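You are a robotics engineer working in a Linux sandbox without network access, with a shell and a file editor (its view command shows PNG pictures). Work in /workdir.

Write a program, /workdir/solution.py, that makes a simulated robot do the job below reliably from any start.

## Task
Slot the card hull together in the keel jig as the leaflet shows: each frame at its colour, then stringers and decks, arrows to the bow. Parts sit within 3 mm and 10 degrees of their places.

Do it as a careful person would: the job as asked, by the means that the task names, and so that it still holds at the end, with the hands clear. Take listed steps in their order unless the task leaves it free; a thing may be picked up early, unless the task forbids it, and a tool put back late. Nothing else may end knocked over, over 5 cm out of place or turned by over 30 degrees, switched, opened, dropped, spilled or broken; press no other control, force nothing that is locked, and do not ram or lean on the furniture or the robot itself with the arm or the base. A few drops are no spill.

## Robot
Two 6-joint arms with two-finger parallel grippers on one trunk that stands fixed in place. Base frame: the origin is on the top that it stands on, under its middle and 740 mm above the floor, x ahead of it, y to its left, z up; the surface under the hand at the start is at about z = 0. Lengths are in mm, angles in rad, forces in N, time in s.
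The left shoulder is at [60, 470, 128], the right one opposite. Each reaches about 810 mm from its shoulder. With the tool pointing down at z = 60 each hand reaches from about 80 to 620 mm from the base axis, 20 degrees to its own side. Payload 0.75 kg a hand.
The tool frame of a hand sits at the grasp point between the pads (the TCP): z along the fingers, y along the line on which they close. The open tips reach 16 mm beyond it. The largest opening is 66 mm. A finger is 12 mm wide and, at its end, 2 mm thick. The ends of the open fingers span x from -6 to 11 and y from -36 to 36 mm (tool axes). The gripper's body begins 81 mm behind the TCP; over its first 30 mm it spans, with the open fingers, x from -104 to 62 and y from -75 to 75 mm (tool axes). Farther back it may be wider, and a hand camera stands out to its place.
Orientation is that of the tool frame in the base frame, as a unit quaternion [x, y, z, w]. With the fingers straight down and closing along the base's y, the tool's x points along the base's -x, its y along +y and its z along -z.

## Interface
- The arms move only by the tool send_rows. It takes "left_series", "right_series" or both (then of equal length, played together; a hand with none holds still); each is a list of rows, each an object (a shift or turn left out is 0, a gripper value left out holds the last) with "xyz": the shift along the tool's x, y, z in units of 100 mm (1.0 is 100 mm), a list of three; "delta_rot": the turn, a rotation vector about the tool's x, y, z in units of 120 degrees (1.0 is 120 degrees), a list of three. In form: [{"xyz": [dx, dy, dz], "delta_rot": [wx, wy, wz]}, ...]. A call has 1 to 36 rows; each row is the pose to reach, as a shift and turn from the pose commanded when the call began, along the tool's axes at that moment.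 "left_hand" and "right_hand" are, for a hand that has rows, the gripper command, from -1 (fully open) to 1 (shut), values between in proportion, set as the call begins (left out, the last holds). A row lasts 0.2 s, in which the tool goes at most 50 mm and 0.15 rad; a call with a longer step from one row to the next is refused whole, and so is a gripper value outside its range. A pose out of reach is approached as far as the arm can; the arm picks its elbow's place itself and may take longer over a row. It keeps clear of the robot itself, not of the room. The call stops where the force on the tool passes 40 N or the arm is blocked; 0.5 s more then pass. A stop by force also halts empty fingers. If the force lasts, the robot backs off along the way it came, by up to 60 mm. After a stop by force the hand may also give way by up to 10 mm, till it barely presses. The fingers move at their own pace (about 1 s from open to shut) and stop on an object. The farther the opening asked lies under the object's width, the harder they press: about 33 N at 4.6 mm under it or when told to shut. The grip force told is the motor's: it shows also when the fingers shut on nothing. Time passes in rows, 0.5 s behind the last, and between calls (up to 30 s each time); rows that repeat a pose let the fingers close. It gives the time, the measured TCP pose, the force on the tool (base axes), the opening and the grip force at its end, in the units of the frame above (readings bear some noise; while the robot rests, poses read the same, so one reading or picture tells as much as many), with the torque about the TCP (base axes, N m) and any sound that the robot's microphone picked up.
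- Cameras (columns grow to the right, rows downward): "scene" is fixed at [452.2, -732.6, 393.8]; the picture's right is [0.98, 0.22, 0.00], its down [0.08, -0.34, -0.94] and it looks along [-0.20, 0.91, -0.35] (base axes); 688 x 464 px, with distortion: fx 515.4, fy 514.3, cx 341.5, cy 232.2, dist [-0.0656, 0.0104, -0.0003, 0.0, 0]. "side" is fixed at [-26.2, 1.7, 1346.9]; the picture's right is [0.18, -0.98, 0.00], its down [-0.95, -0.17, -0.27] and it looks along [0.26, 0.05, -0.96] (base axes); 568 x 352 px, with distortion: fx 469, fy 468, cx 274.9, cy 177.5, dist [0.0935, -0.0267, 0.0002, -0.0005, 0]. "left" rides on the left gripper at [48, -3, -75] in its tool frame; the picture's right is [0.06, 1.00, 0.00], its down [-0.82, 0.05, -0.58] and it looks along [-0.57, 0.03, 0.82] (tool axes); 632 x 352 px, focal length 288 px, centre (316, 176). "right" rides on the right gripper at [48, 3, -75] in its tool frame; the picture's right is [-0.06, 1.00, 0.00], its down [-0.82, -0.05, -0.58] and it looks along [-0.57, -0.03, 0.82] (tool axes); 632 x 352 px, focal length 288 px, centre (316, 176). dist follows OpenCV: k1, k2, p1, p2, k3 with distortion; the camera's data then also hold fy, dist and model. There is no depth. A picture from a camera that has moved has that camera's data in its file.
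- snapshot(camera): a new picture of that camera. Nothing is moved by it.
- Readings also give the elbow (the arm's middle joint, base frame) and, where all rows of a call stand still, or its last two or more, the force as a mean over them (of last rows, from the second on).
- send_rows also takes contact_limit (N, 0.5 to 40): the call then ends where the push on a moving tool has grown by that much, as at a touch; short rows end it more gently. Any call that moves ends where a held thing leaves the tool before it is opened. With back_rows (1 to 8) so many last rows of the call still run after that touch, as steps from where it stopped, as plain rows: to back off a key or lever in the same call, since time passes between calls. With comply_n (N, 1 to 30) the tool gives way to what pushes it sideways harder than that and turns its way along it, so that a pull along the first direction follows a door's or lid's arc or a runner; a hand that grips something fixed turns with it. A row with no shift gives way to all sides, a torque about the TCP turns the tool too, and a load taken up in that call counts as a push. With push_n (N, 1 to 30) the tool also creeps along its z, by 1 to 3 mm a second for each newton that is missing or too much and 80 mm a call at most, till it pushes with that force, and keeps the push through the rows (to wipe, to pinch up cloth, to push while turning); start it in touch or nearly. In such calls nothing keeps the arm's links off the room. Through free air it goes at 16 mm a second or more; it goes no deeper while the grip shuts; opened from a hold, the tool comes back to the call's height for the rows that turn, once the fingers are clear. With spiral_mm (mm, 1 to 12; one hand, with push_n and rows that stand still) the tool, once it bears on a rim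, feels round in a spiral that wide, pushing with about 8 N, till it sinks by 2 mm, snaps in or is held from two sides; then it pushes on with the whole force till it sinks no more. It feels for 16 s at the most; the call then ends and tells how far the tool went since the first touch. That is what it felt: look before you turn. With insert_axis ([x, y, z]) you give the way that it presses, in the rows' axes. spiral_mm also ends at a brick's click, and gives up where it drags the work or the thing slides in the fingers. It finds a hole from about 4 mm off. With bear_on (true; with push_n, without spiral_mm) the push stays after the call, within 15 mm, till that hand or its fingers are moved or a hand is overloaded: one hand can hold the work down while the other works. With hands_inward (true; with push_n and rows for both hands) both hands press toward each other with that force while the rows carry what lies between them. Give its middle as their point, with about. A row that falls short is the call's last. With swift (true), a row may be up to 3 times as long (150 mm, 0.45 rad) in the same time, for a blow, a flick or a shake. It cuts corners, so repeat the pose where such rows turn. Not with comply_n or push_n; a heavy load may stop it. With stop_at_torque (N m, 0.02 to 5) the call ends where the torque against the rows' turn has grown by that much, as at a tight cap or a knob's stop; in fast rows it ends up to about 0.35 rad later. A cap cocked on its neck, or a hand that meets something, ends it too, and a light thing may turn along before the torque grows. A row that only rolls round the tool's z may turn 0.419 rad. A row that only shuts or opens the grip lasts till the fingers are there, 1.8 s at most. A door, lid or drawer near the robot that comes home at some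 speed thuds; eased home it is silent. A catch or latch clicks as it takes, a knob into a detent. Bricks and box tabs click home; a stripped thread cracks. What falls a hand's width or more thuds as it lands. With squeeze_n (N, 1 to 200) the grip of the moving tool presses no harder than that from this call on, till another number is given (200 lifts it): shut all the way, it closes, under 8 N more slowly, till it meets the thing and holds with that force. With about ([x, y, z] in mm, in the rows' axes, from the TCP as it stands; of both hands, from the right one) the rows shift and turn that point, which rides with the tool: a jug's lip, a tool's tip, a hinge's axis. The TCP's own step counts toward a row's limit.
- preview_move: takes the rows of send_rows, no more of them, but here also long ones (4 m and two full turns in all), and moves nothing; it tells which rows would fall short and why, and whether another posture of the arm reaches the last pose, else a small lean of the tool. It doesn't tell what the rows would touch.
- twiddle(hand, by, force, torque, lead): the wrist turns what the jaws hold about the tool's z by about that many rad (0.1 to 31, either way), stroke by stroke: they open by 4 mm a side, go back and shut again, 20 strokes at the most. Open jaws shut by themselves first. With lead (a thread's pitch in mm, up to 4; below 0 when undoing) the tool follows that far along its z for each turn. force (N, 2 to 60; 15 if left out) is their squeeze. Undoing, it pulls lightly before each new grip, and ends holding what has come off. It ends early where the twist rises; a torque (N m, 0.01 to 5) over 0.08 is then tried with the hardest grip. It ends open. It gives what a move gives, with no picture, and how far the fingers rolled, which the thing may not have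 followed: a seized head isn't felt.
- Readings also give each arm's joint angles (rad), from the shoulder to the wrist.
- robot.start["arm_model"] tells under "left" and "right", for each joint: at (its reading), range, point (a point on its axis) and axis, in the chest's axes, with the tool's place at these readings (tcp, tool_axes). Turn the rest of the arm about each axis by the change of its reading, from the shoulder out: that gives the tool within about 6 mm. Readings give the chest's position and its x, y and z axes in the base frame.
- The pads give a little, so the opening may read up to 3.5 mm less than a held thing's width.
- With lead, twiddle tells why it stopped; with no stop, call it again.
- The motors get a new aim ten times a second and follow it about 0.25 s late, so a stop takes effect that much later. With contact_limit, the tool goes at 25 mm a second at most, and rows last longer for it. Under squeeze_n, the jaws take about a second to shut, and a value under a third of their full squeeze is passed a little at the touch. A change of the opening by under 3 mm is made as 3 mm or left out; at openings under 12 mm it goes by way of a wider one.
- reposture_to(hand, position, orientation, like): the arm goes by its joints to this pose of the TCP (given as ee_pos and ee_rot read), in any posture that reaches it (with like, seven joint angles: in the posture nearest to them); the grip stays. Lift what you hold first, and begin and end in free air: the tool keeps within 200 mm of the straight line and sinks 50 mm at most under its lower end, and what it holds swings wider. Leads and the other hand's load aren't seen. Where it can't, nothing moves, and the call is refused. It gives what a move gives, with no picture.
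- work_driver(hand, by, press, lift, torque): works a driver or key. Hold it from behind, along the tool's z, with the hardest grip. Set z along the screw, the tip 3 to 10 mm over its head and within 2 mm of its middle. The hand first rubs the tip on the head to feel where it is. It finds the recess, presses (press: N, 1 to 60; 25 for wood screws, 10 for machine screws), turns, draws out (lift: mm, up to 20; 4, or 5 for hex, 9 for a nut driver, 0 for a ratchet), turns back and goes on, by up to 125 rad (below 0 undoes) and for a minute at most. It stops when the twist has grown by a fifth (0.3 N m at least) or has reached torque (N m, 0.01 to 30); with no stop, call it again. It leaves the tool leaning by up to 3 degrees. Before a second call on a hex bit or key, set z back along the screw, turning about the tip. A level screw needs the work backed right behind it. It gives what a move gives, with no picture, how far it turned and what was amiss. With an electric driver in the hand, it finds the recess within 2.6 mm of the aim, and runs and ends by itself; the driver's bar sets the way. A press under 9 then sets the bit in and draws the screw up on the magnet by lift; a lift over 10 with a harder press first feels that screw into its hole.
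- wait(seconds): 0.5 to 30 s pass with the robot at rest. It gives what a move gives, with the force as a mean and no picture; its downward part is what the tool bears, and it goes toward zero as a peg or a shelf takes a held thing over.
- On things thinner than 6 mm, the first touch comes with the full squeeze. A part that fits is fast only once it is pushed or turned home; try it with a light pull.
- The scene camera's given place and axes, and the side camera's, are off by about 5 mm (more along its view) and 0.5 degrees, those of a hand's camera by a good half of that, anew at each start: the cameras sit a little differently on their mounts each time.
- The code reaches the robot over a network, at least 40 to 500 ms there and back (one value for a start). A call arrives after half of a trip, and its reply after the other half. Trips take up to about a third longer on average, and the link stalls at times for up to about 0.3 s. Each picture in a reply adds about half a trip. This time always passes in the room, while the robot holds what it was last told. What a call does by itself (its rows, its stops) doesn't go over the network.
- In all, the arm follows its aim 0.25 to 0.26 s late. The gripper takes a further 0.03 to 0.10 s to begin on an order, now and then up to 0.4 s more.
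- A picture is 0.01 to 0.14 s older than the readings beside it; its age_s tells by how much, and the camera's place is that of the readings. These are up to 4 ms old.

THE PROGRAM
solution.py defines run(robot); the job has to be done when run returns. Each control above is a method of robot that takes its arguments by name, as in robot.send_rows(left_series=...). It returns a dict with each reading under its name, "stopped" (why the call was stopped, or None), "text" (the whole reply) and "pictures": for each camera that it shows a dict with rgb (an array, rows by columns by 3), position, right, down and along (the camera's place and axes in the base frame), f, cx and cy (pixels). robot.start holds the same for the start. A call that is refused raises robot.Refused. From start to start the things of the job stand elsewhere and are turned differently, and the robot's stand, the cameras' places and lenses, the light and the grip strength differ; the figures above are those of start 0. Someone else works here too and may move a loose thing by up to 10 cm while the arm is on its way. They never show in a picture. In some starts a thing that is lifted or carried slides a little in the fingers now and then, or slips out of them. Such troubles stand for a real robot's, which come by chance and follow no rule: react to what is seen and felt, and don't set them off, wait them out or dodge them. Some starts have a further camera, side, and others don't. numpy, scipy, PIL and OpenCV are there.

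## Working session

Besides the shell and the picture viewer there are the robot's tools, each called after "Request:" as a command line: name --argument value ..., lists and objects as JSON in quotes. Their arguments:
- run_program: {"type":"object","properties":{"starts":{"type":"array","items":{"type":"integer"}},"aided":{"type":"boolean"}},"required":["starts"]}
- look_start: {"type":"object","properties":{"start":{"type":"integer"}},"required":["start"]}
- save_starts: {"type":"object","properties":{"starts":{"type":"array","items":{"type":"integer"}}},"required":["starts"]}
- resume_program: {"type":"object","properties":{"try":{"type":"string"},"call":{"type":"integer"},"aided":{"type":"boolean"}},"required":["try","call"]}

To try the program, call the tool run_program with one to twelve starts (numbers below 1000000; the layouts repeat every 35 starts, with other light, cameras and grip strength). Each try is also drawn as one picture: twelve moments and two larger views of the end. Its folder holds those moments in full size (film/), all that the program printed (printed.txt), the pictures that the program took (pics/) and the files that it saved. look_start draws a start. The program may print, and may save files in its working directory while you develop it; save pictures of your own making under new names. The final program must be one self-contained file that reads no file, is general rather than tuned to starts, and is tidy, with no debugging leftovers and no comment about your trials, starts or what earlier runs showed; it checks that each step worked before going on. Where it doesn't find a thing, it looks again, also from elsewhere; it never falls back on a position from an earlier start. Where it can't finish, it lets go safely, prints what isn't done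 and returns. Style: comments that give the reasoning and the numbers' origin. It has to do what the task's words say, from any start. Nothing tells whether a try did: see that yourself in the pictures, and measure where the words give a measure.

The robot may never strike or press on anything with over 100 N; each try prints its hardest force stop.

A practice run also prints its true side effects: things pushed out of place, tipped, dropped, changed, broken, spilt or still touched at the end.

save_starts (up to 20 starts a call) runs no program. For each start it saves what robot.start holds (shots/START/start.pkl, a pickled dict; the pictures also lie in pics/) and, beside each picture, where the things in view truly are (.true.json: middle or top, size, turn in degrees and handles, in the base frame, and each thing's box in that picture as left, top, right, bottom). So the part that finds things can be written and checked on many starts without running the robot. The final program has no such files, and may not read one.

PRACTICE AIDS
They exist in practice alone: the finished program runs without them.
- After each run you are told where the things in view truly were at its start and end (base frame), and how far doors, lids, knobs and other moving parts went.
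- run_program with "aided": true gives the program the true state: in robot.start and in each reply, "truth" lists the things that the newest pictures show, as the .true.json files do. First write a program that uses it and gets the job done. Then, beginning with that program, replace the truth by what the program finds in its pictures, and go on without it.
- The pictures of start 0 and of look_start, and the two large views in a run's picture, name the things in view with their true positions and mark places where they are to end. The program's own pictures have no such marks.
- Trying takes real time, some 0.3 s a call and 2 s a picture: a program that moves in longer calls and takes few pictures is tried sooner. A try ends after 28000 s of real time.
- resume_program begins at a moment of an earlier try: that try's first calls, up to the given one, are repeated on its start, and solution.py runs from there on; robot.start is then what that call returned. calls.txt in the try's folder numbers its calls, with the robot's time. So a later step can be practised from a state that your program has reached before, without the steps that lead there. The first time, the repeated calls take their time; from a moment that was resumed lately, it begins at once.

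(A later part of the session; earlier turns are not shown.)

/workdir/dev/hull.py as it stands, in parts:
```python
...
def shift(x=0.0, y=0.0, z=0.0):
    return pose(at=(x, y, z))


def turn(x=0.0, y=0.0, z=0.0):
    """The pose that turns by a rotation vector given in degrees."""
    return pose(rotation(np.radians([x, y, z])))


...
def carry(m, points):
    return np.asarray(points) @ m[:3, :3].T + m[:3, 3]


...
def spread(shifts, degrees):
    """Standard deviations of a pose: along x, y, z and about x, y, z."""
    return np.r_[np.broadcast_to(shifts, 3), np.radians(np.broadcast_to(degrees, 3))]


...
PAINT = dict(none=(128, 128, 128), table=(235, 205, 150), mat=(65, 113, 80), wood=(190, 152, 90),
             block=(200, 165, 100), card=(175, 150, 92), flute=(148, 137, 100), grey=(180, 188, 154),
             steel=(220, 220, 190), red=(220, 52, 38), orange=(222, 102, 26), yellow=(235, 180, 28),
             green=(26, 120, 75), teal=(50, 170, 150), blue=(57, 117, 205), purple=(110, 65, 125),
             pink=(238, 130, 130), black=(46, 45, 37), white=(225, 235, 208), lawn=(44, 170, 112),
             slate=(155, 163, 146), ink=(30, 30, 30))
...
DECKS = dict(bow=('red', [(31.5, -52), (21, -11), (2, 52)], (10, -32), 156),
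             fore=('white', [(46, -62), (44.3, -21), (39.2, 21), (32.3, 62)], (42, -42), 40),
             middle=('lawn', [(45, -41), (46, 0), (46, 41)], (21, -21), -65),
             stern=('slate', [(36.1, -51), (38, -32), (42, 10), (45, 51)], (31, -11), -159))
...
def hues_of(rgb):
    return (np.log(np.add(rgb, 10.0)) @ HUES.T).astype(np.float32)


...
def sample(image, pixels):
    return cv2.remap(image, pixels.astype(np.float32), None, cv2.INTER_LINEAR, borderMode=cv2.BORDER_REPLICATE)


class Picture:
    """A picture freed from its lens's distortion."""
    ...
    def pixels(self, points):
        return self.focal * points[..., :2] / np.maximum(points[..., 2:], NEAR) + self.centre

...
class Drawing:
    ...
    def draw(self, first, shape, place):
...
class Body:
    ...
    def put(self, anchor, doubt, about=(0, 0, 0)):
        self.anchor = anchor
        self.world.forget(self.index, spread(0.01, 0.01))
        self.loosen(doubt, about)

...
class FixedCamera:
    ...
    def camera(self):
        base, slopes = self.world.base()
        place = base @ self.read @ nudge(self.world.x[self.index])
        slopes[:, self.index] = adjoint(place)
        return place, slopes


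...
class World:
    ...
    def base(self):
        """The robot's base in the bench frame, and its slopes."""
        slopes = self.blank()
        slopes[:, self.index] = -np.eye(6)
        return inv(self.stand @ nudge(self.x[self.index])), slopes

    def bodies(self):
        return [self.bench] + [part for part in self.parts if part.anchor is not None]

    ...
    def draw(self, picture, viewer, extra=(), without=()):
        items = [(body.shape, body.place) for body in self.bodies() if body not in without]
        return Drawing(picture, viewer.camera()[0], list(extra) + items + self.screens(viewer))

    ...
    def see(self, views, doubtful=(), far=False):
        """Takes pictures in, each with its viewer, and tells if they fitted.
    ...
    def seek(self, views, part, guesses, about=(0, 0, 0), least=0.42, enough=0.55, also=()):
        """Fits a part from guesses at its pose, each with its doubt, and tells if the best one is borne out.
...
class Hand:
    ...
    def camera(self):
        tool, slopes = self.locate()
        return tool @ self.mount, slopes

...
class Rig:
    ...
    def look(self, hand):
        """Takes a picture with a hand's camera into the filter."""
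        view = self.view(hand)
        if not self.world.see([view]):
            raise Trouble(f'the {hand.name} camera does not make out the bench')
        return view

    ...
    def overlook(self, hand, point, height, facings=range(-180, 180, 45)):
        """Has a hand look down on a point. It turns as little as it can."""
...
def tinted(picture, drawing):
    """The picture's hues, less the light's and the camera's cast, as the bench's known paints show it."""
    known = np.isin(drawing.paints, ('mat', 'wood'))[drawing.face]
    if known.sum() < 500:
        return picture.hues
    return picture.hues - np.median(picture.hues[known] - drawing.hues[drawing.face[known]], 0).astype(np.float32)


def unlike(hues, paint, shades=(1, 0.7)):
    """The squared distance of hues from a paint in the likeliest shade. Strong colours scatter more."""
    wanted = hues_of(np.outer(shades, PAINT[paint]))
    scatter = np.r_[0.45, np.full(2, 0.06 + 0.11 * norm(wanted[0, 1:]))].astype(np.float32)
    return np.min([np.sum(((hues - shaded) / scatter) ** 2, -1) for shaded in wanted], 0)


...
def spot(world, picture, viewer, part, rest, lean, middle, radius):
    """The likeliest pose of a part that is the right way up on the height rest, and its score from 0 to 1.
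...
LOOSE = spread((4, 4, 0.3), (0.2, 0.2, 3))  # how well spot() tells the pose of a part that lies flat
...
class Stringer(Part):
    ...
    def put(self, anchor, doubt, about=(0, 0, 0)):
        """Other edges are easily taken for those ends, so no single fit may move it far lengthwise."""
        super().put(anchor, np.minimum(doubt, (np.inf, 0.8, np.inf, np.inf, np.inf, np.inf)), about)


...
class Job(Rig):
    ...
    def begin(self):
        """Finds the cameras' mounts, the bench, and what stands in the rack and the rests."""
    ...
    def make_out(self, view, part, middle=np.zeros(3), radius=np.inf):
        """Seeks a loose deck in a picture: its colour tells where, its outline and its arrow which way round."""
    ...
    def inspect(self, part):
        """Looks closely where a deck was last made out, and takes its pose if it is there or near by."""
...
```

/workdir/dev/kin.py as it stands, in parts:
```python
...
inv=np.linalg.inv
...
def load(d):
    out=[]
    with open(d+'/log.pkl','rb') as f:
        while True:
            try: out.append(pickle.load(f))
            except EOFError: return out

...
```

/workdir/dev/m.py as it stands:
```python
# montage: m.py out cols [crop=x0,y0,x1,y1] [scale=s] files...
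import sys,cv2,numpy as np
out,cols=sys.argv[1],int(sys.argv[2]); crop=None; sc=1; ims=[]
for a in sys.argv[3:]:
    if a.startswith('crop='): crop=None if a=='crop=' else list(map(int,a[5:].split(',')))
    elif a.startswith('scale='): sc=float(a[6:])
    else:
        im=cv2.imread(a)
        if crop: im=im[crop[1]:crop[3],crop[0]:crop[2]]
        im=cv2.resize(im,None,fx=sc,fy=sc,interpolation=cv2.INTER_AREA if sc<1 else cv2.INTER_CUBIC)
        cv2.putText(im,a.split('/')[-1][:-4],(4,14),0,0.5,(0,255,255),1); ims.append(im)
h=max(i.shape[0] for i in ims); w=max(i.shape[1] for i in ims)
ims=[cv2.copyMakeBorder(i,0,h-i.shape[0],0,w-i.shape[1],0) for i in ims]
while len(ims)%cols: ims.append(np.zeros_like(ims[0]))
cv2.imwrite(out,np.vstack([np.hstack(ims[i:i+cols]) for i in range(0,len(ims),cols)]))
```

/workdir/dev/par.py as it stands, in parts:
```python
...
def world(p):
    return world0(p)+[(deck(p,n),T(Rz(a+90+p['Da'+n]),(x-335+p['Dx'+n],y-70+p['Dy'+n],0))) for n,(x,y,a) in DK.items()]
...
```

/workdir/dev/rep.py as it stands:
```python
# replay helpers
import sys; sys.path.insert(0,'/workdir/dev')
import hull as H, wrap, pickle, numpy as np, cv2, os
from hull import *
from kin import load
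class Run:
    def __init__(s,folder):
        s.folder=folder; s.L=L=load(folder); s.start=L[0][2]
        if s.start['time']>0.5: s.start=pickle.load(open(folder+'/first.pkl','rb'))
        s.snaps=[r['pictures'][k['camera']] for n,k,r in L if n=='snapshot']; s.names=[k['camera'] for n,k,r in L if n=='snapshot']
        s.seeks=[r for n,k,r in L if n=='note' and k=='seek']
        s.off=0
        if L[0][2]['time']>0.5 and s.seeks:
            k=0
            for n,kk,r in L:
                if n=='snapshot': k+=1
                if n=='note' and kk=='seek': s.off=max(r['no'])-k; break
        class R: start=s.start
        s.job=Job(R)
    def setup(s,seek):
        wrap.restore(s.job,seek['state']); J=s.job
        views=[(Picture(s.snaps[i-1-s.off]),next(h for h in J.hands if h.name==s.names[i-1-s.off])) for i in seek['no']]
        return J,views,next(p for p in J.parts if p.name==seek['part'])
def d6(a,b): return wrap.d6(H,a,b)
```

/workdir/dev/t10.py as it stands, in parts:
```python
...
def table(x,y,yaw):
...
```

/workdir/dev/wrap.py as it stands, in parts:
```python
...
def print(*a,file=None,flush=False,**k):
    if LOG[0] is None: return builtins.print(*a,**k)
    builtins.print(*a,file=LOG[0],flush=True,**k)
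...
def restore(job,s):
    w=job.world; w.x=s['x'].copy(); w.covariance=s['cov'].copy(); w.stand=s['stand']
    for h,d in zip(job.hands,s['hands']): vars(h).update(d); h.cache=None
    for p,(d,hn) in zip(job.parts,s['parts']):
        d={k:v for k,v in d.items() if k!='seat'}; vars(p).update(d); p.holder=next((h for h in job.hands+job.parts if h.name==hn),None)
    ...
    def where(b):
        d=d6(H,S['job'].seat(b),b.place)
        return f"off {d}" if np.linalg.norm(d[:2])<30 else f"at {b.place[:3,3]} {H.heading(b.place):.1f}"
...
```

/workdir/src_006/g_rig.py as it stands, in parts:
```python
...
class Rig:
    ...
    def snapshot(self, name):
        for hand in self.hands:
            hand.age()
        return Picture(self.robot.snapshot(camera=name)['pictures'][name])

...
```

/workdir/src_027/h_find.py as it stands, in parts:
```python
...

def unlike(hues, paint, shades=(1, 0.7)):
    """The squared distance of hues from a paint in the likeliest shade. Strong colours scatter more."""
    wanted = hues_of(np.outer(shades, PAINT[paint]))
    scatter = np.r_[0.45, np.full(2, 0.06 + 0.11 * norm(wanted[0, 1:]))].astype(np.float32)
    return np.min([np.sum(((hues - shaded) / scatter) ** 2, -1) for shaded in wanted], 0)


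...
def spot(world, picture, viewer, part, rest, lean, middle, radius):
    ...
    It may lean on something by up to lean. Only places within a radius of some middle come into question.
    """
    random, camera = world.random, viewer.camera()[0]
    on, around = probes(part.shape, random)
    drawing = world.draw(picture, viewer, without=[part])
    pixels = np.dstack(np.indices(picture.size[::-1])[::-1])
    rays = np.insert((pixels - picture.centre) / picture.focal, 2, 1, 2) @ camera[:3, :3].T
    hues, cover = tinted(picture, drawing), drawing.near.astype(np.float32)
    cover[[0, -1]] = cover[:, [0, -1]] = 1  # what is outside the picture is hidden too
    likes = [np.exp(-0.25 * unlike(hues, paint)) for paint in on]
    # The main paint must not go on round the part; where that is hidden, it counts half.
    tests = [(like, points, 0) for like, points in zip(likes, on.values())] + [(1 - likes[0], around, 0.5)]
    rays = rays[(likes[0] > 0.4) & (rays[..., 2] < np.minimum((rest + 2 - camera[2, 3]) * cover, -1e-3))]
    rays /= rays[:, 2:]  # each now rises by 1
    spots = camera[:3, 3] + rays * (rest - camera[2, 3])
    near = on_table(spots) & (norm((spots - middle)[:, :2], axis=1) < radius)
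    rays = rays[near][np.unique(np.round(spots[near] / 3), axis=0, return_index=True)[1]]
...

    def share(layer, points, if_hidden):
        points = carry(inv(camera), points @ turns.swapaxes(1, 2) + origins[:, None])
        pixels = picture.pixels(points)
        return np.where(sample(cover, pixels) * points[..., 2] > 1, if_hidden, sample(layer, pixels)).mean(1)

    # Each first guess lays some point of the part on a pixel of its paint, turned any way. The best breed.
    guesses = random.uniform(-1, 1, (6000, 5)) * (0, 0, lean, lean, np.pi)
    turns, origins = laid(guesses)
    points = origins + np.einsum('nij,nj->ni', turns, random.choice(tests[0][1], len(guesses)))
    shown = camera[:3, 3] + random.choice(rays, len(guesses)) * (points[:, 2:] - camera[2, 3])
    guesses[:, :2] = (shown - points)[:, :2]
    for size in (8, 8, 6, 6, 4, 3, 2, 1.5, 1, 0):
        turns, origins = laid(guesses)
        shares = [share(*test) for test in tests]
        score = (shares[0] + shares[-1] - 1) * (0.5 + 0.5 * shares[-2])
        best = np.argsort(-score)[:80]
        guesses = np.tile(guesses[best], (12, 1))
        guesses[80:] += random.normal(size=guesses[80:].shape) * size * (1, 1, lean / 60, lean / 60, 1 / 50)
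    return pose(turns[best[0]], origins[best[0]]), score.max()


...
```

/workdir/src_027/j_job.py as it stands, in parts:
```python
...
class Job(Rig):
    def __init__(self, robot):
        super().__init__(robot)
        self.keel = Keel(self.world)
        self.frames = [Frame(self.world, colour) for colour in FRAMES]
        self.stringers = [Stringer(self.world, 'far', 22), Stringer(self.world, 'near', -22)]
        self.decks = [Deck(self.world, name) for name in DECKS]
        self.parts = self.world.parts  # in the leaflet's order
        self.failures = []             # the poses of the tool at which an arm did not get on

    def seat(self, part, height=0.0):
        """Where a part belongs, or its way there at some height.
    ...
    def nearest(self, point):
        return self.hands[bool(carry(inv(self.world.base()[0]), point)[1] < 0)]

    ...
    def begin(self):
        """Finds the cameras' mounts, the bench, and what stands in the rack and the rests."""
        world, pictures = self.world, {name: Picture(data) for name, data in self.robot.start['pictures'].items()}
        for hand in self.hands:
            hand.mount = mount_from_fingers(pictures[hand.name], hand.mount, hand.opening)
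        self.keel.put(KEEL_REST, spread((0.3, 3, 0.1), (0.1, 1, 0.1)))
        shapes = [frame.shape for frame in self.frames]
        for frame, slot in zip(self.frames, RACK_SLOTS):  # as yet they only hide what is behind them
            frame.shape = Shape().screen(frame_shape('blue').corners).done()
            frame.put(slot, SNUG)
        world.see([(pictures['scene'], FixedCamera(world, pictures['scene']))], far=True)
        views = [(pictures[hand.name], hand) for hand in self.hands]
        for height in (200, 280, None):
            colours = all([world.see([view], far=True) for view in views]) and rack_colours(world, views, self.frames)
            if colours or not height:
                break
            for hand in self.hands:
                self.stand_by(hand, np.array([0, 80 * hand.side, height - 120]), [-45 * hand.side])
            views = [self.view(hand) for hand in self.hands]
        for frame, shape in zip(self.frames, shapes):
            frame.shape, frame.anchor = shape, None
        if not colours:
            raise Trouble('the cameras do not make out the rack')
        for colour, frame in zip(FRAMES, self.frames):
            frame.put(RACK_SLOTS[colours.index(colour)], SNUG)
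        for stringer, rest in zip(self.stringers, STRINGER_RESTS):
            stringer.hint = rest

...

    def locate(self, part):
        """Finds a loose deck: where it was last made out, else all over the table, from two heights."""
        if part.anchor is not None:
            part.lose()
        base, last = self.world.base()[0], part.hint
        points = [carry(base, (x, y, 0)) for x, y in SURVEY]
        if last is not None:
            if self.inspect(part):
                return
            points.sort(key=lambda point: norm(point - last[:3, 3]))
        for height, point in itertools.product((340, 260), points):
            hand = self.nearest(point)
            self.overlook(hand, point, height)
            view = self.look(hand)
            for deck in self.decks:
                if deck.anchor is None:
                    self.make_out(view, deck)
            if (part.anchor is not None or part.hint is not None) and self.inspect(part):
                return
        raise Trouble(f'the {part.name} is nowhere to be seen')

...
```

```bash
cd /workdir; cat > dev/t26.py <<'X'
import sys,glob,pickle,collections; sys.path.insert(0,'/workdir/dev')
from rep import *
cv2.setNumThreads(1)
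start,data=pickle.load(open('/tmp/spots.pkl','rb'))
class R0: pass
R0.start=start
J=Job(R0)
names=sys.argv[1].split(','); gains=list(map(float,sys.argv[2].split(','))); step=int(sys.argv[3])
res=collections.defaultdict(list)
sel=[e for i,e in enumerate(data) if e['name'].split()[0] in names and (i%step==0 or '1412' in e['run'])]
for e in sel:
    for g in gains:
        wrap.restore(J,e['state']); part=J.parts[e['k']]; part.anchor=None
        d=dict(e['data']); d['rgb']=np.clip(d['rgb']*g,0,255).astype(np.uint8)
        hand=next(h for h in J.hands if h.name==e['hand'])
        m,sc=spot(J.world,Picture(d),hand,part,0,0,np.zeros(3),np.inf)
        off=99 if m is None else norm(carry(m,part.keys).mean(0)[:2]-carry(e['true'],part.keys).mean(0)[:2])
        res[e['name'],g].append((sc,off))
        if '1412' in e['run'] and g==1 and 'stern' in e['name']: print('   ',e['no'],round(e['share'],2),round(sc,2),round(off))
for (n,g),v in sorted(res.items()):
    v=np.array(v); ok=(v[:,1]<15)
    print(f'{n:12} gain {g}: n {len(v)} right&>0.15 {np.mean(ok&(v[:,0]>0.15)):.2f} right&>0.45 {np.mean(ok&(v[:,0]>0.45)):.2f} wrong&>0.45 {np.mean(~ok&(v[:,0]>0.45)):.2f} median {np.median(v[:,0]):.2f}')
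X
(python3 dev/t26.py stern,bow 0.7,1,1.25,1.5 2 > /tmp/o1 2>&1 &  python3 dev/t26.py fore,middle 0.7,1,1.25,1.5 2 > /tmp/o2 2>&1; wait); cat /tmp/o1 /tmp/o2
```

```text
    138 0.86 0.15 60
    205 1.07 0.15 315
    207 0.93 0.2 133
    225 1.07 0.16 1
    226 1.06 0.14 1
bow deck     gain 0.7: n 41 right&>0.15 1.00 right&>0.45 0.83 wrong&>0.45 0.00 median 0.77
bow deck     gain 1.0: n 41 right&>0.15 1.00 right&>0.45 0.90 wrong&>0.45 0.00 median 0.82
bow deck     gain 1.25: n 41 right&>0.15 0.98 right&>0.45 0.78 wrong&>0.45 0.00 median 0.76
bow deck     gain 1.5: n 41 right&>0.15 0.90 right&>0.45 0.63 wrong&>0.45 0.00 median 0.68
stern deck   gain 0.7: n 95 right&>0.15 0.68 right&>0.45 0.40 wrong&>0.45 0.06 median 0.41
stern deck   gain 1.0: n 95 right&>0.15 0.71 right&>0.45 0.41 wrong&>0.45 0.05 median 0.42
stern deck   gain 1.25: n 95 right&>0.15 0.51 right&>0.45 0.19 wrong&>0.45 0.04 median 0.27
stern deck   gain 1.5: n 95 right&>0.15 0.25 right&>0.45 0.04 wrong&>0.45 0.05 median 0.25
fore deck    gain 0.7: n 79 right&>0.15 0.96 right&>0.45 0.81 wrong&>0.45 0.00 median 0.63
fore deck    gain 1.0: n 79 right&>0.15 0.99 right&>0.45 0.85 wrong&>0.45 0.00 median 0.65
fore deck    gain 1.25: n 79 right&>0.15 0.92 right&>0.45 0.70 wrong&>0.45 0.01 median 0.58
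fore deck    gain 1.5: n 79 right&>0.15 0.87 right&>0.45 0.46 wrong&>0.45 0.01 median 0.43
middle deck  gain 0.7: n 55 right&>0.15 0.96 right&>0.45 0.73 wrong&>0.45 0.00 median 0.62
middle deck  gain 1.0: n 55 right&>0.15 0.96 right&>0.45 0.69 wrong&>0.45 0.00 median 0.62
middle deck  gain 1.25: n 55 right&>0.15 0.95 right&>0.45 0.60 wrong&>0.45 0.00 median 0.54
middle deck  gain 1.5: n 55 right&>0.15 0.95 right&>0.45 0.49 wrong&>0.45 0.00 median 0.44
```

```bash
cd /workdir; cat > dev/t27.py <<'X'
import sys,glob,pickle,collections; sys.path.insert(0,'/workdir/dev')
from rep import *
cv2.setNumThreads(1); np.set_printoptions(precision=2)
start,data=pickle.load(open('/tmp/spots.pkl','rb'))
class R0: pass
R0.start=start
J=Job(R0); res=collections.defaultdict(list)
for e in data:
    wrap.restore(J,e['state']); part=J.parts[e['k']]; part.holder=None; part.put(e['true'],spread(1,1))
    hand=next(h for h in J.hands if h.name==e['hand']); pic=Picture(e['data'])
    d=J.world.draw(pic,hand); i=J.world.bodies().index(part); t=tinted(pic,d)
    paint=DECKS[e['name'].split()[0]][0]
    own=d.owner[d.face]==i
    for p in (paint,'block'):
        m=cv2.erode((own&(d.paints[d.face]==p)).astype(np.uint8),np.ones((3,3)))>0
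        if m.sum()>20: res[p].append(np.r_[np.median(t[m],0)-hues_of(PAINT[p]),np.median(pic.hues[m],0)-hues_of(PAINT[p])])
    ring=(cv2.dilate(own.astype(np.uint8),np.ones((15,15)))>0)&~(cv2.dilate(own.astype(np.uint8),np.ones((7,7)))>0)&(d.paints[d.face]=='table')
    if ring.sum()>50 and paint=='slate': res['table-slate'].append(np.r_[np.median(t[ring],0)-hues_of(PAINT['slate']),np.median(pic.hues[ring],0)-hues_of(PAINT['slate'])])
for k,v in res.items():
    v=np.array(v); print(k,len(v),'  tinted | raw')
    for q in (2,15,50,85,98): print('   ',q,np.percentile(v,q,axis=0))
X
python3 dev/t27.py
```

```text
red 80   tinted | raw
    2 [-0.59 -0.33 -0.22 -0.78 -0.26 -0.22]
    15 [-0.24 -0.11 -0.05 -0.43 -0.08 -0.11]
    50 [-0.06 -0.01 -0.   -0.16  0.01 -0.06]
    85 [ 0.09  0.01  0.01  0.3   0.05 -0.01]
    98 [0.35 0.02 0.02 0.67 0.09 0.04]
block 522   tinted | raw
    2 [-1.62 -0.14 -0.19 -1.54 -0.1  -0.26]
    15 [-0.65 -0.08 -0.13 -0.56 -0.05 -0.2 ]
    50 [-0.06 -0.05 -0.09  0.08 -0.02 -0.13]
    85 [ 0.22 -0.02 -0.05  0.39  0.01 -0.08]
    98 [ 0.52  0.01 -0.03  0.63  0.06 -0.02]
white 150   tinted | raw
    2 [-0.47 -0.04 -0.08 -0.45  0.   -0.1 ]
    15 [-0.29 -0.02 -0.03 -0.11  0.02 -0.08]
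    50 [-0.14  0.   -0.    0.1   0.03 -0.06]
    85 [ 0.03  0.02  0.02  0.22  0.05 -0.04]
    98 [0.22 0.04 0.05 0.23 0.07 0.  ]
lawn 107   tinted | raw
    2 [-0.77 -0.07 -0.06 -0.77 -0.07 -0.17]
    15 [-0.45 -0.05 -0.05 -0.48 -0.04 -0.13]
    50 [-0.15 -0.03 -0.04 -0.14 -0.   -0.08]
    85 [ 0.16  0.03 -0.02  0.25  0.08 -0.02]
    98 [0.41 0.08 0.01 0.5  0.14 0.01]
slate 187   tinted | raw
    2 [-0.33 -0.05 -0.06 -0.33 -0.02 -0.15]
    15 [-0.14 -0.03 -0.03 -0.05  0.   -0.1 ]
    50 [ 0.05 -0.01 -0.01  0.26  0.03 -0.05]
    85 [ 0.28  0.01  0.01  0.45  0.05 -0.02]
    98 [ 0.61  0.02  0.02  0.63  0.07 -0.  ]
table-slate 187   tinted | raw
    2 [-0.15 -0.03  0.04 -0.19  0.03 -0.  ]
    15 [0.07 0.01 0.09 0.19 0.06 0.06]
    50 [0.3  0.06 0.16 0.54 0.09 0.1 ]
    85 [0.5  0.09 0.22 0.69 0.12 0.17]
    98 [0.89 0.11 0.25 0.78 0.14 0.22]
```

```bash
cd /workdir; cp -r src src_028; python3 - <<'X'
s=open('dev/t26.py').read()
s=s.replace("res=collections.defaultdict(list)","""res=collections.defaultdict(list)
import inspect
src=inspect.getsource(H.spot); un=inspect.getsource(H.unlike)
V=sys.argv[4] if len(sys.argv)>4 else ''
if V:
    sh,sc,k,burn=V.split('/')
    un=un.replace('0.06 +',sc+' +').replace('np.outer(shades, PAINT[paint])','np.minimum(np.outer(shades, PAINT[paint]),255)')
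    src=src.replace("likes = [np.exp(-0.25 * unlike(hues, paint)) for paint in on]",
      f"likes = [np.exp(-{k} * unlike(hues, paint, ({sh}))) for paint in on]\\n    if 'slate' in on: likes[0] *= picture.smooth[...,0] < {burn}")
    G=dict(vars(H)); exec(un+src,G); spot=G['spot']; print(V)
""")
open('dev/t26.py','w').write(s)
X
r(){ python3 dev/t26.py stern 0.7,1,1.25 2 $1; }
( (r 1.35,1,0.7/0.06/0.25/252; r 1.35,1,0.7/0.035/0.25/252) > /tmp/o1 2>&1 &  (r 1.35,1,0.7/0.025/0.25/252; r 1.35,1,0.7/0.06/0.6/252) > /tmp/o2 2>&1; wait); cat /tmp/o1 /tmp/o2
```

```text
1.35,1,0.7/0.06/0.25/252
    138 0.86 0.42 0
    205 1.07 0.58 2
    207 0.93 0.36 11
    225 1.07 0.18 301
    226 1.06 0.56 2
stern deck   gain 0.7: n 95 right&>0.15 0.68 right&>0.45 0.42 wrong&>0.45 0.06 median 0.42
stern deck   gain 1.0: n 95 right&>0.15 0.83 right&>0.45 0.60 wrong&>0.45 0.05 median 0.55
stern deck   gain 1.25: n 95 right&>0.15 0.72 right&>0.45 0.40 wrong&>0.45 0.03 median 0.35
1.35,1,0.7/0.035/0.25/252
    138 0.86 0.34 6
    205 1.07 0.47 2
    207 0.93 0.33 11
    225 1.07 0.19 84
    226 1.06 0.33 2
stern deck   gain 0.7: n 95 right&>0.15 0.69 right&>0.45 0.42 wrong&>0.45 0.05 median 0.45
stern deck   gain 1.0: n 95 right&>0.15 0.86 right&>0.45 0.54 wrong&>0.45 0.05 median 0.50
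stern deck   gain 1.25: n 95 right&>0.15 0.65 right&>0.45 0.35 wrong&>0.45 0.03 median 0.29
1.35,1,0.7/0.025/0.25/252
    138 0.86 0.31 5
    205 1.07 0.41 5
    207 0.93 0.31 11
    225 1.07 0.22 2
    226 1.06 0.2 3
stern deck   gain 0.7: n 95 right&>0.15 0.65 right&>0.45 0.37 wrong&>0.45 0.04 median 0.40
stern deck   gain 1.0: n 95 right&>0.15 0.83 right&>0.45 0.47 wrong&>0.45 0.04 median 0.46
stern deck   gain 1.25: n 95 right&>0.15 0.59 right&>0.45 0.29 wrong&>0.45 0.03 median 0.23
1.35,1,0.7/0.06/0.6/252
    138 0.86 0.34 5
    205 1.07 0.42 3
    207 0.93 0.25 10
    225 1.07 0.21 59
    226 1.06 0.28 3
stern deck   gain 0.7: n 95 right&>0.15 0.66 right&>0.45 0.35 wrong&>0.45 0.03 median 0.39
stern deck   gain 1.0: n 95 right&>0.15 0.81 right&>0.45 0.45 wrong&>0.45 0.03 median 0.45
stern deck   gain 1.25: n 95 right&>0.15 0.58 right&>0.45 0.28 wrong&>0.45 0.03 median 0.26
```

```bash
cd /workdir; python3 - <<'X'
s=open('dev/t26.py').read()
s=s.replace("        if '1412' in","""        if os.environ.get('SHOW') and (off>15 or sc<0.3):
            im=np.ascontiguousarray(d['rgb'][:,:,::-1]); pic=Picture(d)
            for mm,c in ((e['true'],(0,255,0)),(m,(0,0,255))):
                if mm is not None: cv2.polylines(im,[pic.pixels(carry(inv(hand.camera()[0])@mm,part.shape.faces[1])).astype(np.int32)],True,c,1)
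            cv2.imwrite(f"/tmp/f/{e['run'][4:]}_{e['no']}_{sc:.2f}.png",im)
        if '1412' in""")
open('dev/t26.py','w').write(s)
X
rm -rf /tmp/f; mkdir /tmp/f; SHOW=1 python3 dev/t26.py stern 1 2 1.35,1,0.7/0.06/0.25/252 | tail -1; ls /tmp/f | wc -l; python3 dev/m.py /tmp/a.png 4 scale=0.55 $(ls /tmp/f/*.png | head -20)
```

```text
stern deck   gain 1.0: n 95 right&>0.15 0.84 right&>0.45 0.55 wrong&>0.45 0.05 median 0.56
23
```

View /tmp/a.png

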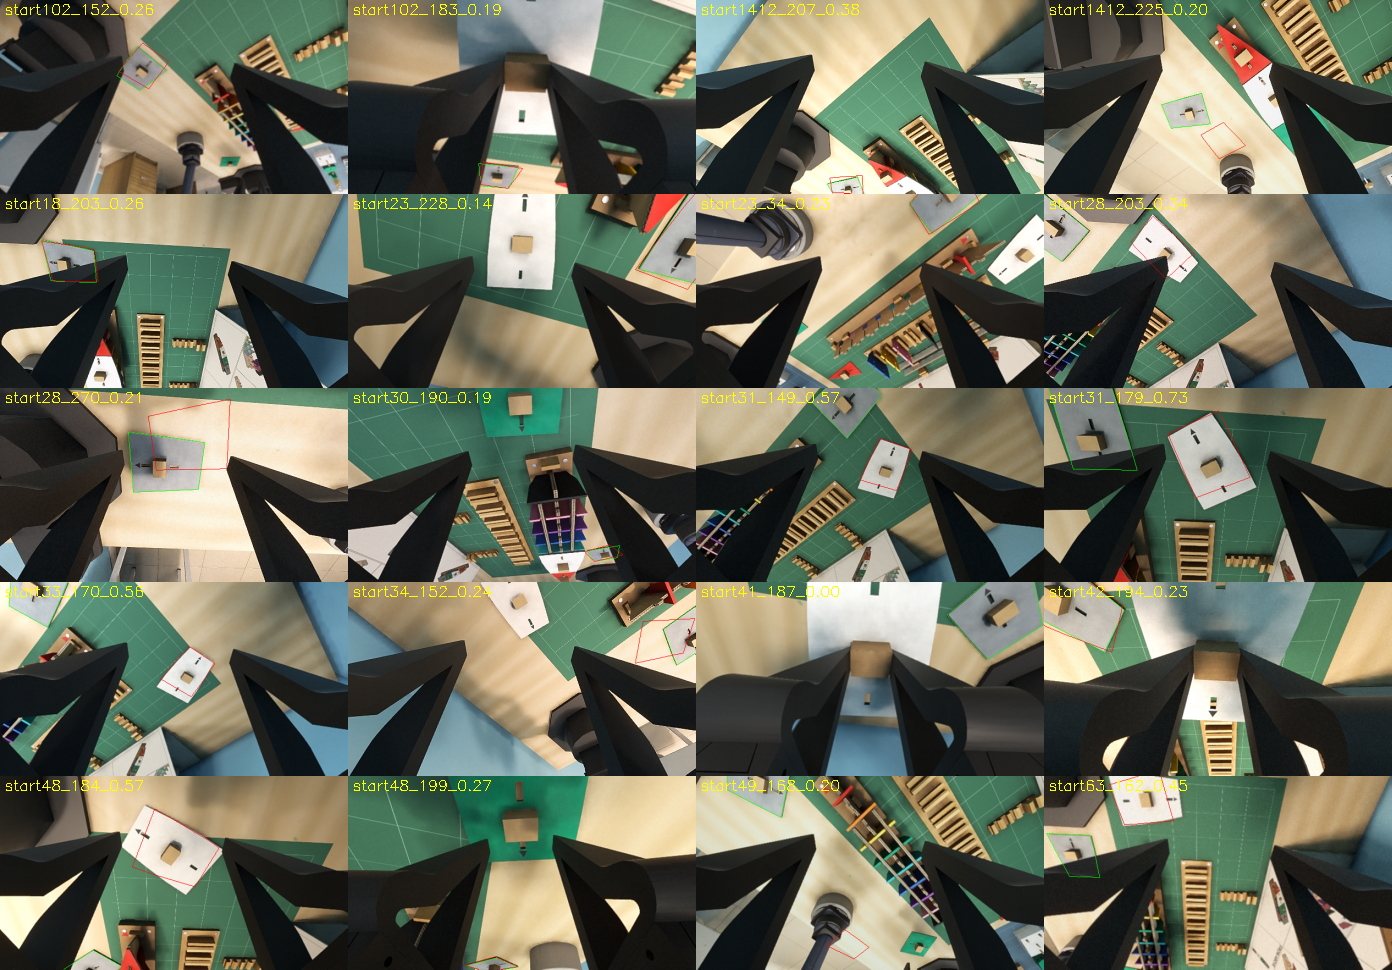

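```bash
cd /workdir; python3 - <<'X'
s=open('src/h_find.py').read()
s=s.replace('''def unlike(hues, paint, shades=(1, 0.7)):
    """The squared distance of hues from a paint in the likeliest shade. Strong colours scatter more."""
    wanted = hues_of(np.outer(shades, PAINT[paint]))
''','''def unlike(hues, paint, shades):
    """The squared distance of hues from a paint in the likeliest shade. Strong colours scatter more."""
    wanted = hues_of(np.minimum(np.outer(shades, PAINT[paint]), 255))
''')
s=s.replace('''    likes = [np.exp(-0.25 * unlike(hues, paint)) for paint in on]
    # The main paint must not go on round the part; where that is hidden, it counts half.
    tests = [(like, points, 0) for like, points in zip(likes, on.values())] + [(1 - likes[0], around, 0.5)]
''','''    # The light on the table differs from that on the bench by up to a third either way.
    likes = [np.exp(-0.25 * unlike(hues, paint, (1, 1.35, 0.7))) for paint in on]
    main, knob = on.values()
''')
s=s.replace('''    def share(layer, points, if_hidden):
        points = carry(inv(camera), points @ turns.swapaxes(1, 2) + origins[:, None])
        pixels = picture.pixels(points)
        return np.where(sample(cover, pixels) * points[..., 2] > 1, if_hidden, sample(layer, pixels)).mean(1)
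''','''    def read(like, points, if_hidden):
        """For each guess and point, how like the paint the picture is there, and how bright."""
        points = carry(inv(camera), points @ turns.swapaxes(1, 2) + origins[:, None])
        pixels = picture.pixels(points)
        hidden = sample(cover, pixels) * points[..., 2] > 1
        return np.where(hidden, if_hidden, sample(like, pixels)), np.where(hidden, 0, sample(light, pixels))
''')
s=s.replace('''    cover[[0, -1]] = cover[:, [0, -1]] = 1  # what''','''    light = hues[..., 0].copy()
    cover[[0, -1]] = cover[:, [0, -1]] = 1  # what''')
s=s.replace("random.choice(tests[0][1], len(guesses))","random.choice(main, len(guesses))")
s=s.replace('''        shares = [share(*test) for test in tests]
        score = (shares[0] + shares[-1] - 1) * (0.5 + 0.5 * shares[-2])
''','''        (inside, own), (outside, beside) = read(likes[0], main, 0), read(likes[0], around, 0.5)
        # The main paint must not go on round the part; where that is hidden, it counts half. Bright light
        # washes the table out to the hue of the grey deck, but even then leaves it paler by 0.1.
        outside *= np.clip(1 - (beside - np.percentile(own, 70, 1)[:, None]) / 0.12, 0, 1)
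        score = (inside.mean(1) - outside.mean(1)) * (0.5 + 0.5 * read(likes[1], knob, 0)[0].mean(1))
''')
open('src/h_find.py','w').write(s)
X
grep -n "spot(" src/*.py; ./build.sh
(python3 dev/t26.py stern,bow 0.7,1,1.25,1.5 2 > /tmp/o1 2>&1 &  python3 dev/t26.py fore,middle 0.7,1,1.25,1.5 2 > /tmp/o2 2>&1; wait); cat /tmp/o1 /tmp/o2
```

```text
src/h_find.py:59:def spot(world, picture, viewer, part, rest, lean, middle, radius):
src/i_parts.py:6:LOOSE = spread((4, 4, 0.3), (0.2, 0.2, 3))  # how well spot() tells the pose of a part that lies flat
src/j_job.py:92:        spots = [spot(self.world, *view, part, rest, lean, middle, radius) for rest, lean in lies]
    138 0.86 0.38 6
    205 1.07 0.62 3
    207 0.93 0.42 19
    225 1.07 0.6 2
    226 1.06 0.55 1
bow deck     gain 0.7: n 41 right&>0.15 1.00 right&>0.45 0.90 wrong&>0.45 0.00 median 0.79
bow deck     gain 1.0: n 41 right&>0.15 1.00 right&>0.45 0.93 wrong&>0.45 0.00 median 0.83
bow deck     gain 1.25: n 41 right&>0.15 1.00 right&>0.45 0.83 wrong&>0.45 0.00 median 0.79
bow deck     gain 1.5: n 41 right&>0.15 0.90 right&>0.45 0.63 wrong&>0.45 0.00 median 0.70
stern deck   gain 0.7: n 95 right&>0.15 0.84 right&>0.45 0.69 wrong&>0.45 0.05 median 0.59
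stern deck   gain 1.0: n 95 right&>0.15 0.85 right&>0.45 0.68 wrong&>0.45 0.05 median 0.60
stern deck   gain 1.25: n 95 right&>0.15 0.62 right&>0.45 0.38 wrong&>0.45 0.05 median 0.41
stern deck   gain 1.5: n 95 right&>0.15 0.25 right&>0.45 0.14 wrong&>0.45 0.05 median 0.28
fore deck    gain 0.7: n 79 right&>0.15 0.92 right&>0.45 0.81 wrong&>0.45 0.05 median 0.64
fore deck    gain 1.0: n 79 right&>0.15 0.92 right&>0.45 0.81 wrong&>0.45 0.06 median 0.67
fore deck    gain 1.25: n 79 right&>0.15 0.92 right&>0.45 0.71 wrong&>0.45 0.00 median 0.59
fore deck    gain 1.5: n 79 right&>0.15 0.86 right&>0.45 0.47 wrong&>0.45 0.01 median 0.44
middle deck  gain 0.7: n 55 right&>0.15 0.96 right&>0.45 0.75 wrong&>0.45 0.00 median 0.69
middle deck  gain 1.0: n 55 right&>0.15 0.96 right&>0.45 0.71 wrong&>0.45 0.00 median 0.66
middle deck  gain 1.25: n 55 right&>0.15 0.96 right&>0.45 0.65 wrong&>0.45 0.00 median 0.59
middle deck  gain 1.5: n 55 right&>0.15 0.95 right&>0.45 0.55 wrong&>0.45 0.00 median 0.46
```

```bash
cd /workdir; python3 - <<'X'
s=open('src/h_find.py').read()
s=s.replace('''        (inside, own), (outside, beside) = read(likes[0], main, 0), read(likes[0], around, 0.5)
        # The main paint must not go on round the part; where that is hidden, it counts half. Bright light
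        # washes the table out to the hue of the grey deck, but even then leaves it paler by 0.1.
        outside *= np.clip(1 - (beside - np.percentile(own, 70, 1)[:, None]) / 0.12, 0, 1)
''','''        # The main paint must not go on round the part; where that is hidden, it counts half.
        (inside, own), (outside, beside) = read(likes[0], main, 0), read(likes[0], around, 0.5)
        if 'slate' in on:  # bright light washes the table out to that hue, but leaves it paler by 0.1 or more
            outside *= np.clip(1 - (beside - np.percentile(own, 70, 1)[:, None]) / 0.12, 0, 1)
''')
open('src/h_find.py','w').write(s)
s=open('dev/t26.py').read()
s=s.replace("        res[e['name'],g].append((sc,off))","""        ed=J.world.seek([(Picture(d),hand)],part,[(e['true']@shift(3,-2)@turn(z=2),LOOSE)],least=0.6)
        res[e['name'],g].append((sc,off,ed))""").replace("median {np.median(v[:,0]):.2f}'","median {np.median(v[:,0]):.2f} edges {v[:,2].mean():.2f}'")
open('dev/t26.py','w').write(s)
X
./build.sh
(python3 dev/t26.py stern 1,1.12,1.25,1.5 2 > /tmp/o1 2>&1 &  python3 dev/t26.py fore 0.7,1,1.25,1.5 2 > /tmp/o2 2>&1; wait); cat /tmp/o1 /tmp/o2
```

```text
    138 0.86 0.42 1
    205 1.07 0.58 3
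    207 0.93 0.38 13
    225 1.07 0.63 2
    226 1.06 0.52 1
stern deck   gain 1.0: n 95 right&>0.15 0.88 right&>0.45 0.72 wrong&>0.45 0.06 median 0.61 edges 1.00
stern deck   gain 1.12: n 95 right&>0.15 0.80 right&>0.45 0.61 wrong&>0.45 0.05 median 0.54 edges 0.94
stern deck   gain 1.25: n 95 right&>0.15 0.63 right&>0.45 0.36 wrong&>0.45 0.06 median 0.39 edges 0.82
stern deck   gain 1.5: n 95 right&>0.15 0.26 right&>0.45 0.15 wrong&>0.45 0.03 median 0.29 edges 0.46
fore deck    gain 0.7: n 79 right&>0.15 0.99 right&>0.45 0.82 wrong&>0.45 0.00 median 0.63 edges 1.00
fore deck    gain 1.0: n 79 right&>0.15 0.99 right&>0.45 0.84 wrong&>0.45 0.00 median 0.66 edges 1.00
fore deck    gain 1.25: n 79 right&>0.15 0.92 right&>0.45 0.71 wrong&>0.45 0.01 median 0.59 edges 0.99
fore deck    gain 1.5: n 79 right&>0.15 0.85 right&>0.45 0.47 wrong&>0.45 0.01 median 0.44 edges 0.97
```

```bash
cd /workdir; python3 - <<'X'
s=open('src/j_job.py').read()
s=s.replace('''        self.failures = []             # the poses of the tool at which an arm did not get on
''','''        self.failures = []             # the poses of the tool at which an arm did not get on
        self.scene = FixedCamera(self.world, Picture(robot.start['pictures']['scene']))
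''')
s=s.replace("world.see([(pictures['scene'], FixedCamera(world, pictures['scene']))], far=True)","world.see([(pictures['scene'], self.scene)], far=True)")
s=s.replace('''    def locate(self, part):
        """Finds a loose deck: where it was last made out, else all over the table, from two heights."""
''','''    def survey(self, points):
        """Views of some points from two heights, then the scene camera's: the bare table can dazzle a hand's."""
        for height, point in itertools.product((340, 260), points):
            hand = self.nearest(point)
            self.overlook(hand, point, height)
            yield self.look(hand)
        yield Picture(self.robot.snapshot(camera='scene')['pictures']['scene']), self.scene

    def locate(self, part):
        """Finds a loose deck: where it was last made out, else all over the table."""
''')
s=s.replace('''        for height, point in itertools.product((340, 260), points):
            hand = self.nearest(point)
            self.overlook(hand, point, height)
            view = self.look(hand)
            for deck in self.decks:
''','''        for view in self.survey(points):
            for deck in self.decks:
''')
open('src/j_job.py','w').write(s)
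X
./build.sh; diff -r src_028 src; ls shots | tr '\n' ' '; ls shots/0 shots/0/pics; python3 -c "
import json;d=json.load(open('shots/0/pics/000_scene.true.json'));print(str(d)[:700])"
```

```text
diff -r src_028/h_find.py src/h_find.py
13c13
< def unlike(hues, paint, shades=(1, 0.7)):
---
> def unlike(hues, paint, shades):
15c15
<     wanted = hues_of(np.outer(shades, PAINT[paint]))
---
>     wanted = hues_of(np.minimum(np.outer(shades, PAINT[paint]), 255))
69a70
>     light = hues[..., 0].copy()
71,73c72,74
<     likes = [np.exp(-0.25 * unlike(hues, paint)) for paint in on]
<     # The main paint must not go on round the part; where that is hidden, it counts half.
<     tests = [(like, points, 0) for like, points in zip(likes, on.values())] + [(1 - likes[0], around, 0.5)]
---
>     # The light on the table differs from that on the bench by up to a third either way.
>     likes = [np.exp(-0.25 * unlike(hues, paint, (1, 1.35, 0.7))) for paint in on]
>     main, knob = on.values()
87c88,89
<     def share(layer, points, if_hidden):
---
>     def read(like, points, if_hidden):
>         """For each guess and point, how like the paint the picture is there, and how bright."""
90c92,93
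<         return np.where(sample(cover, pixels) * points[..., 2] > 1, if_hidden, sample(layer, pixels)).mean(1)
---
>         hidden = sample(cover, pixels) * points[..., 2] > 1
>         return np.where(hidden, if_hidden, sample(like, pixels)), np.where(hidden, 0, sample(light, pixels))
95c98
<     points = origins + np.einsum('nij,nj->ni', turns, random.choice(tests[0][1], len(guesses)))
---
>     points = origins + np.einsum('nij,nj->ni', turns, random.choice(main, len(guesses)))
100,101c103,107
<         shares = [share(*test) for test in tests]
<         score = (shares[0] + shares[-1] - 1) * (0.5 + 0.5 * shares[-2])
---
>         # The main paint must not go on round the part; where that is hidden, it counts half.
>         (inside, own), (outside, beside) = read(likes[0], main, 0), read(likes[0], around, 0.5)
>         if 'slate' in on:  # bright light washes the table out to that hue, but leaves it paler by 0.1 or more
>             outside *= np.clip(1 - (beside - np.percentile(own, 70, 1)[:, None]) / 0.12, 0, 1)
>         score = (inside.mean(1) - outside.mean(1)) * (0.5 + 0.5 * read(likes[1], knob, 0)[0].mean(1))
diff -r src_028/j_job.py src/j_job.py
23a24
>         self.scene = FixedCamera(self.world, Picture(robot.start['pictures']['scene']))
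71c72
<         world.see([(pictures['scene'], FixedCamera(world, pictures['scene']))], far=True)
---
>         world.see([(pictures['scene'], self.scene)], far=True)
133a135,142
>     def survey(self, points):
>         """Views of some points from two heights, then the scene camera's: the bare table can dazzle a hand's."""
>         for height, point in itertools.product((340, 260), points):
>             hand = self.nearest(point)
>             self.overlook(hand, point, height)
>             yield self.look(hand)
>         yield Picture(self.robot.snapshot(camera='scene')['pictures']['scene']), self.scene
> 
135c144
<         """Finds a loose deck: where it was last made out, else all over the table, from two heights."""
---
>         """Finds a loose deck: where it was last made out, else all over the table."""
144,147c153
<         for height, point in itertools.product((340, 260), points):
<             hand = self.nearest(point)
<             self.overlook(hand, point, height)
<             view = self.look(hand)
---
>         for view in self.survey(points):
0 1 10 11 12 13 14 15 16 17 18 19 2 20 21 22 23 24 25 26 27 28 29 3 30 31 32 33 34 4 5 6 7 8 9 shots/0:
pics
start.pkl

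shots/0/pics:
000_left.json
000_left.png
000_left.true.json
000_right.json
000_right.png
000_right.true.json
000_scene.json
000_scene.png
000_scene.true.json
000_side.json
000_side.png
000_side.true.json
{'time_s': 0.0, 'things': [{'name': 'keel', 'centre': [523.0, 75.0, 36.0], 'size': [420.0, 4.0, 60.0], 'yaw': -90.0, 'tilt': 0, 'foot_top_z': [6.0, 66.0], 'box': [481, 215, 498, 353]}, {'name': 'red frame', 'centre': [385.0, 30.0, 31.0], 'size': [4.0, 42.0, 50.0], 'yaw': -90.0, 'tilt': 0, 'foot_top_z': [6.0, 56.0], 'box': [390, 258, 416, 275]}, {'name': 'orange frame', 'centre': [385.0, 190.0, 31.0], 'size': [4.0, 64.0, 50.0], 'yaw': -90.0, 'tilt': 0, 'foot_top_z': [6.0, 56.0], 'box': [395, 225, 429, 243]}, {'name': 'yellow frame', 'centre': [385.0, -50.0, 31.0], 'size': [4.0, 78.0, 50.0], 'yaw': -90.0, 'tilt': 0, 'foot_top_z': [6.0, 56.0], 'box': [370, 279, 423, 305]}, {'name': 'green frame
```

```bash
cd /workdir; cat > dev/t28.py <<'X'
import sys,glob,pickle,json; sys.path.insert(0,'/workdir/dev')
from rep import *
cv2.setNumThreads(1)
for n in range(int(sys.argv[1]),35,2):
    class R0: start=pickle.load(open(f'/workdir/shots/{n}/start.pkl','rb'))
    J=Job(R0); J.begin()
    T={t['name']:t for t in json.load(open(f'/workdir/shots/{n}/pics/000_scene.true.json'))['things']}
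    view=Picture(R0.start['pictures']['scene']),J.scene; out=[]; B0=J.world.base()[0]
    for d in J.decks:
        J.make_out(view,d); m=d.place if d.anchor is not None else d.hint
        if m is None: out.append('   -   ' if d.name in T else ' (hid) '); continue
        c=d.shape.corners; p=carry(inv(J.world.base()[0])@m,(c.min(0)+c.max(0))/2)
        e=norm(p[:2]-T[d.name]['centre'][:2]) if d.name in T else -1
        out.append(f"{'A' if d.anchor is not None else 'h'} {e:4.0f} ")
    print(n,np.round(R0.start['pictures']['scene']['position']),*out,'base moved',d6(B0,J.world.base()[0]).round(1),flush=True)
X
(python3 dev/t28.py 0 > /tmp/o1 2>&1 &  python3 dev/t28.py 1 > /tmp/o2 2>&1; wait); cat /tmp/o1 /tmp/o2
```

```text
0 [ 452. -733.  394.] A    2     -    A    2  A    5  base moved [ 0. -0.  0. -0.  0.  0.]
2 [ 248. -850.  348.] A    4  h  314  A    5  A    4  base moved [ 0.   0.1 -0.   0.  -0.  -0. ]
4 [ 281. -864.  346.] A    5  A  215  A    6     -    base moved [ 0.1  0.1 -0.   0.  -0.  -0. ]
6 [ 278. -798.  314.] A    4  A  168  A    5     -    base moved [ 0.1 -0.  -0.  -0.  -0.  -0. ]
8 [ 100. -743.  488.] A    1  h  305  A    1  A    3  base moved [-0.   0.2 -0.  -0.  -0.  -0. ]
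10 [-302. -624.  343.] A    2  A    4  A    2  A    6  base moved [ 0.3  0.1  0.  -0.   0.  -0. ]
12 [ 404. -696.  390.] A    2     -    A    3  A    4  base moved [-0.1 -0.1  0.  -0.  -0.   0. ]
14 [ 283. -810.  499.] A    4  A    9  A    4  A    7  base moved [ 0.  -0.1 -0.   0.   0.   0. ]
16 [-226. -623.  464.] A    7     -    A    7     -    base moved [ 0.3  0.1  0.  -0.   0.  -0. ]
18 [-606. -757.  634.] A    7  A    6  A    5  A    5  base moved [ 0.3 -0.3 -0.1  0.  -0.   0. ]
20 [ 165. -825.  461.] A    1  h  283  A    1  A    2  base moved [-0.  0. -0.  0. -0. -0.]
22 [ 170. -700.  444.] A    4     -    A    6  A    7  base moved [-0.   0.1 -0.   0.  -0.  -0. ]
24 [-346. -596.  337.] A    3  h  325  A    2  A    3  base moved [ 0.3  0.2 -0.   0.  -0.  -0. ]
26 [-344. -497.  560.] A    1  A    0  A    1  A    1  base moved [ 0.7 -0.   0.  -0.   0.  -0. ]
28 [ 282. -678.  451.] A    4  A  206  A    5     -    base moved [ 0.1 -0.1  0.   0.   0.   0. ]
30 [ 527. -788.  383.] A    3  h  319  A    2  A    5  base moved [ 0.  -0.1  0.  -0.   0.   0. ]
32 [ 449. -791.  449.] A    3  A    4  A    3  A    2  base moved [-0.1 -0.1  0.  -0.   0.   0. ]
34 [ 497. -704.  424.] A    5  A  379  A    6  A  363  base moved [-0.2 -0.  -0.   0.  -0.   0. ]
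1 [-186. -667.  488.] A    5  h  242  A    5  A    5  base moved [ 0.1 -0.  -0.   0.  -0.   0. ]
3 [  246. -1164.   479.] A    3  A  266  A    2     -    base moved [ 0.1 -0.1  0.1 -0.   0.   0. ]
5 [ 501. -728.  378.] A    4  A  283  A    4  A  255  base moved [ 0.  -0.1  0.  -0.   0.   0. ]
7 [ 461. -716.  360.] A    1  A  182  A    1     -    base moved [-0.1  0.  -0.   0.   0.  -0. ]
9 [-302. -661.  394.]    -    A    3  A    2     -    base moved [ 0.5  0.4 -0.  -0.  -0.  -0. ]
11 [ 189. -684.  434.] A    6  A  178  A    4     -    base moved [ 0.1 -0.1  0.  -0.   0.   0. ]
13 [ 476. -737.  428.] A    6     -    A    5  A    5  base moved [ 0.1 -0.1  0.  -0.   0.   0. ]
15 [-308. -551.  538.] A    5  A    5  A    4  h    3  base moved [ 0.1  0.2  0.1 -0.   0.  -0. ]
17 [-558. -815.  564.] A    2  h  361  A    2  A    3  base moved [ 0.8  0.4 -0.   0.  -0.  -0. ]
19 [ 414. -778.  421.] A    3  A    4  A    6  A    6  base moved [ 0.1 -0.2  0.  -0.   0.   0. ]
21 [ 400. -814.  412.] A    1  A  284  A    1  A  301  base moved [ 0.1  0.1  0.  -0.  -0.  -0. ]
23 [ 110. -743.  410.] A    5  A  207  A    5     -    base moved [-0.  0. -0. -0. -0. -0.]
25 [ 204. -778.  522.] A   10  A   11  A   11  A   11  base moved [ 0.1 -0.1  0.   0.   0.   0. ]
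27 [ 182. -762.  470.] A    3  h  258  A    3  A    4  base moved [ 0.   0.1 -0.   0.  -0.  -0. ]
29 [-298. -576.  455.]    -    A    3  A    3     -    base moved [ 0.1  0.1  0.  -0.   0.  -0. ]
31 [ 578. -760.  346.] A    4     -    A    5  h    7  base moved [ 0.1 -0.2  0.  -0.   0.   0. ]
33 [  91. -841.  317.] A    3  h  324  A    4  A    7  base moved [-0.1  0.2 -0.   0.  -0.  -0. ]
```

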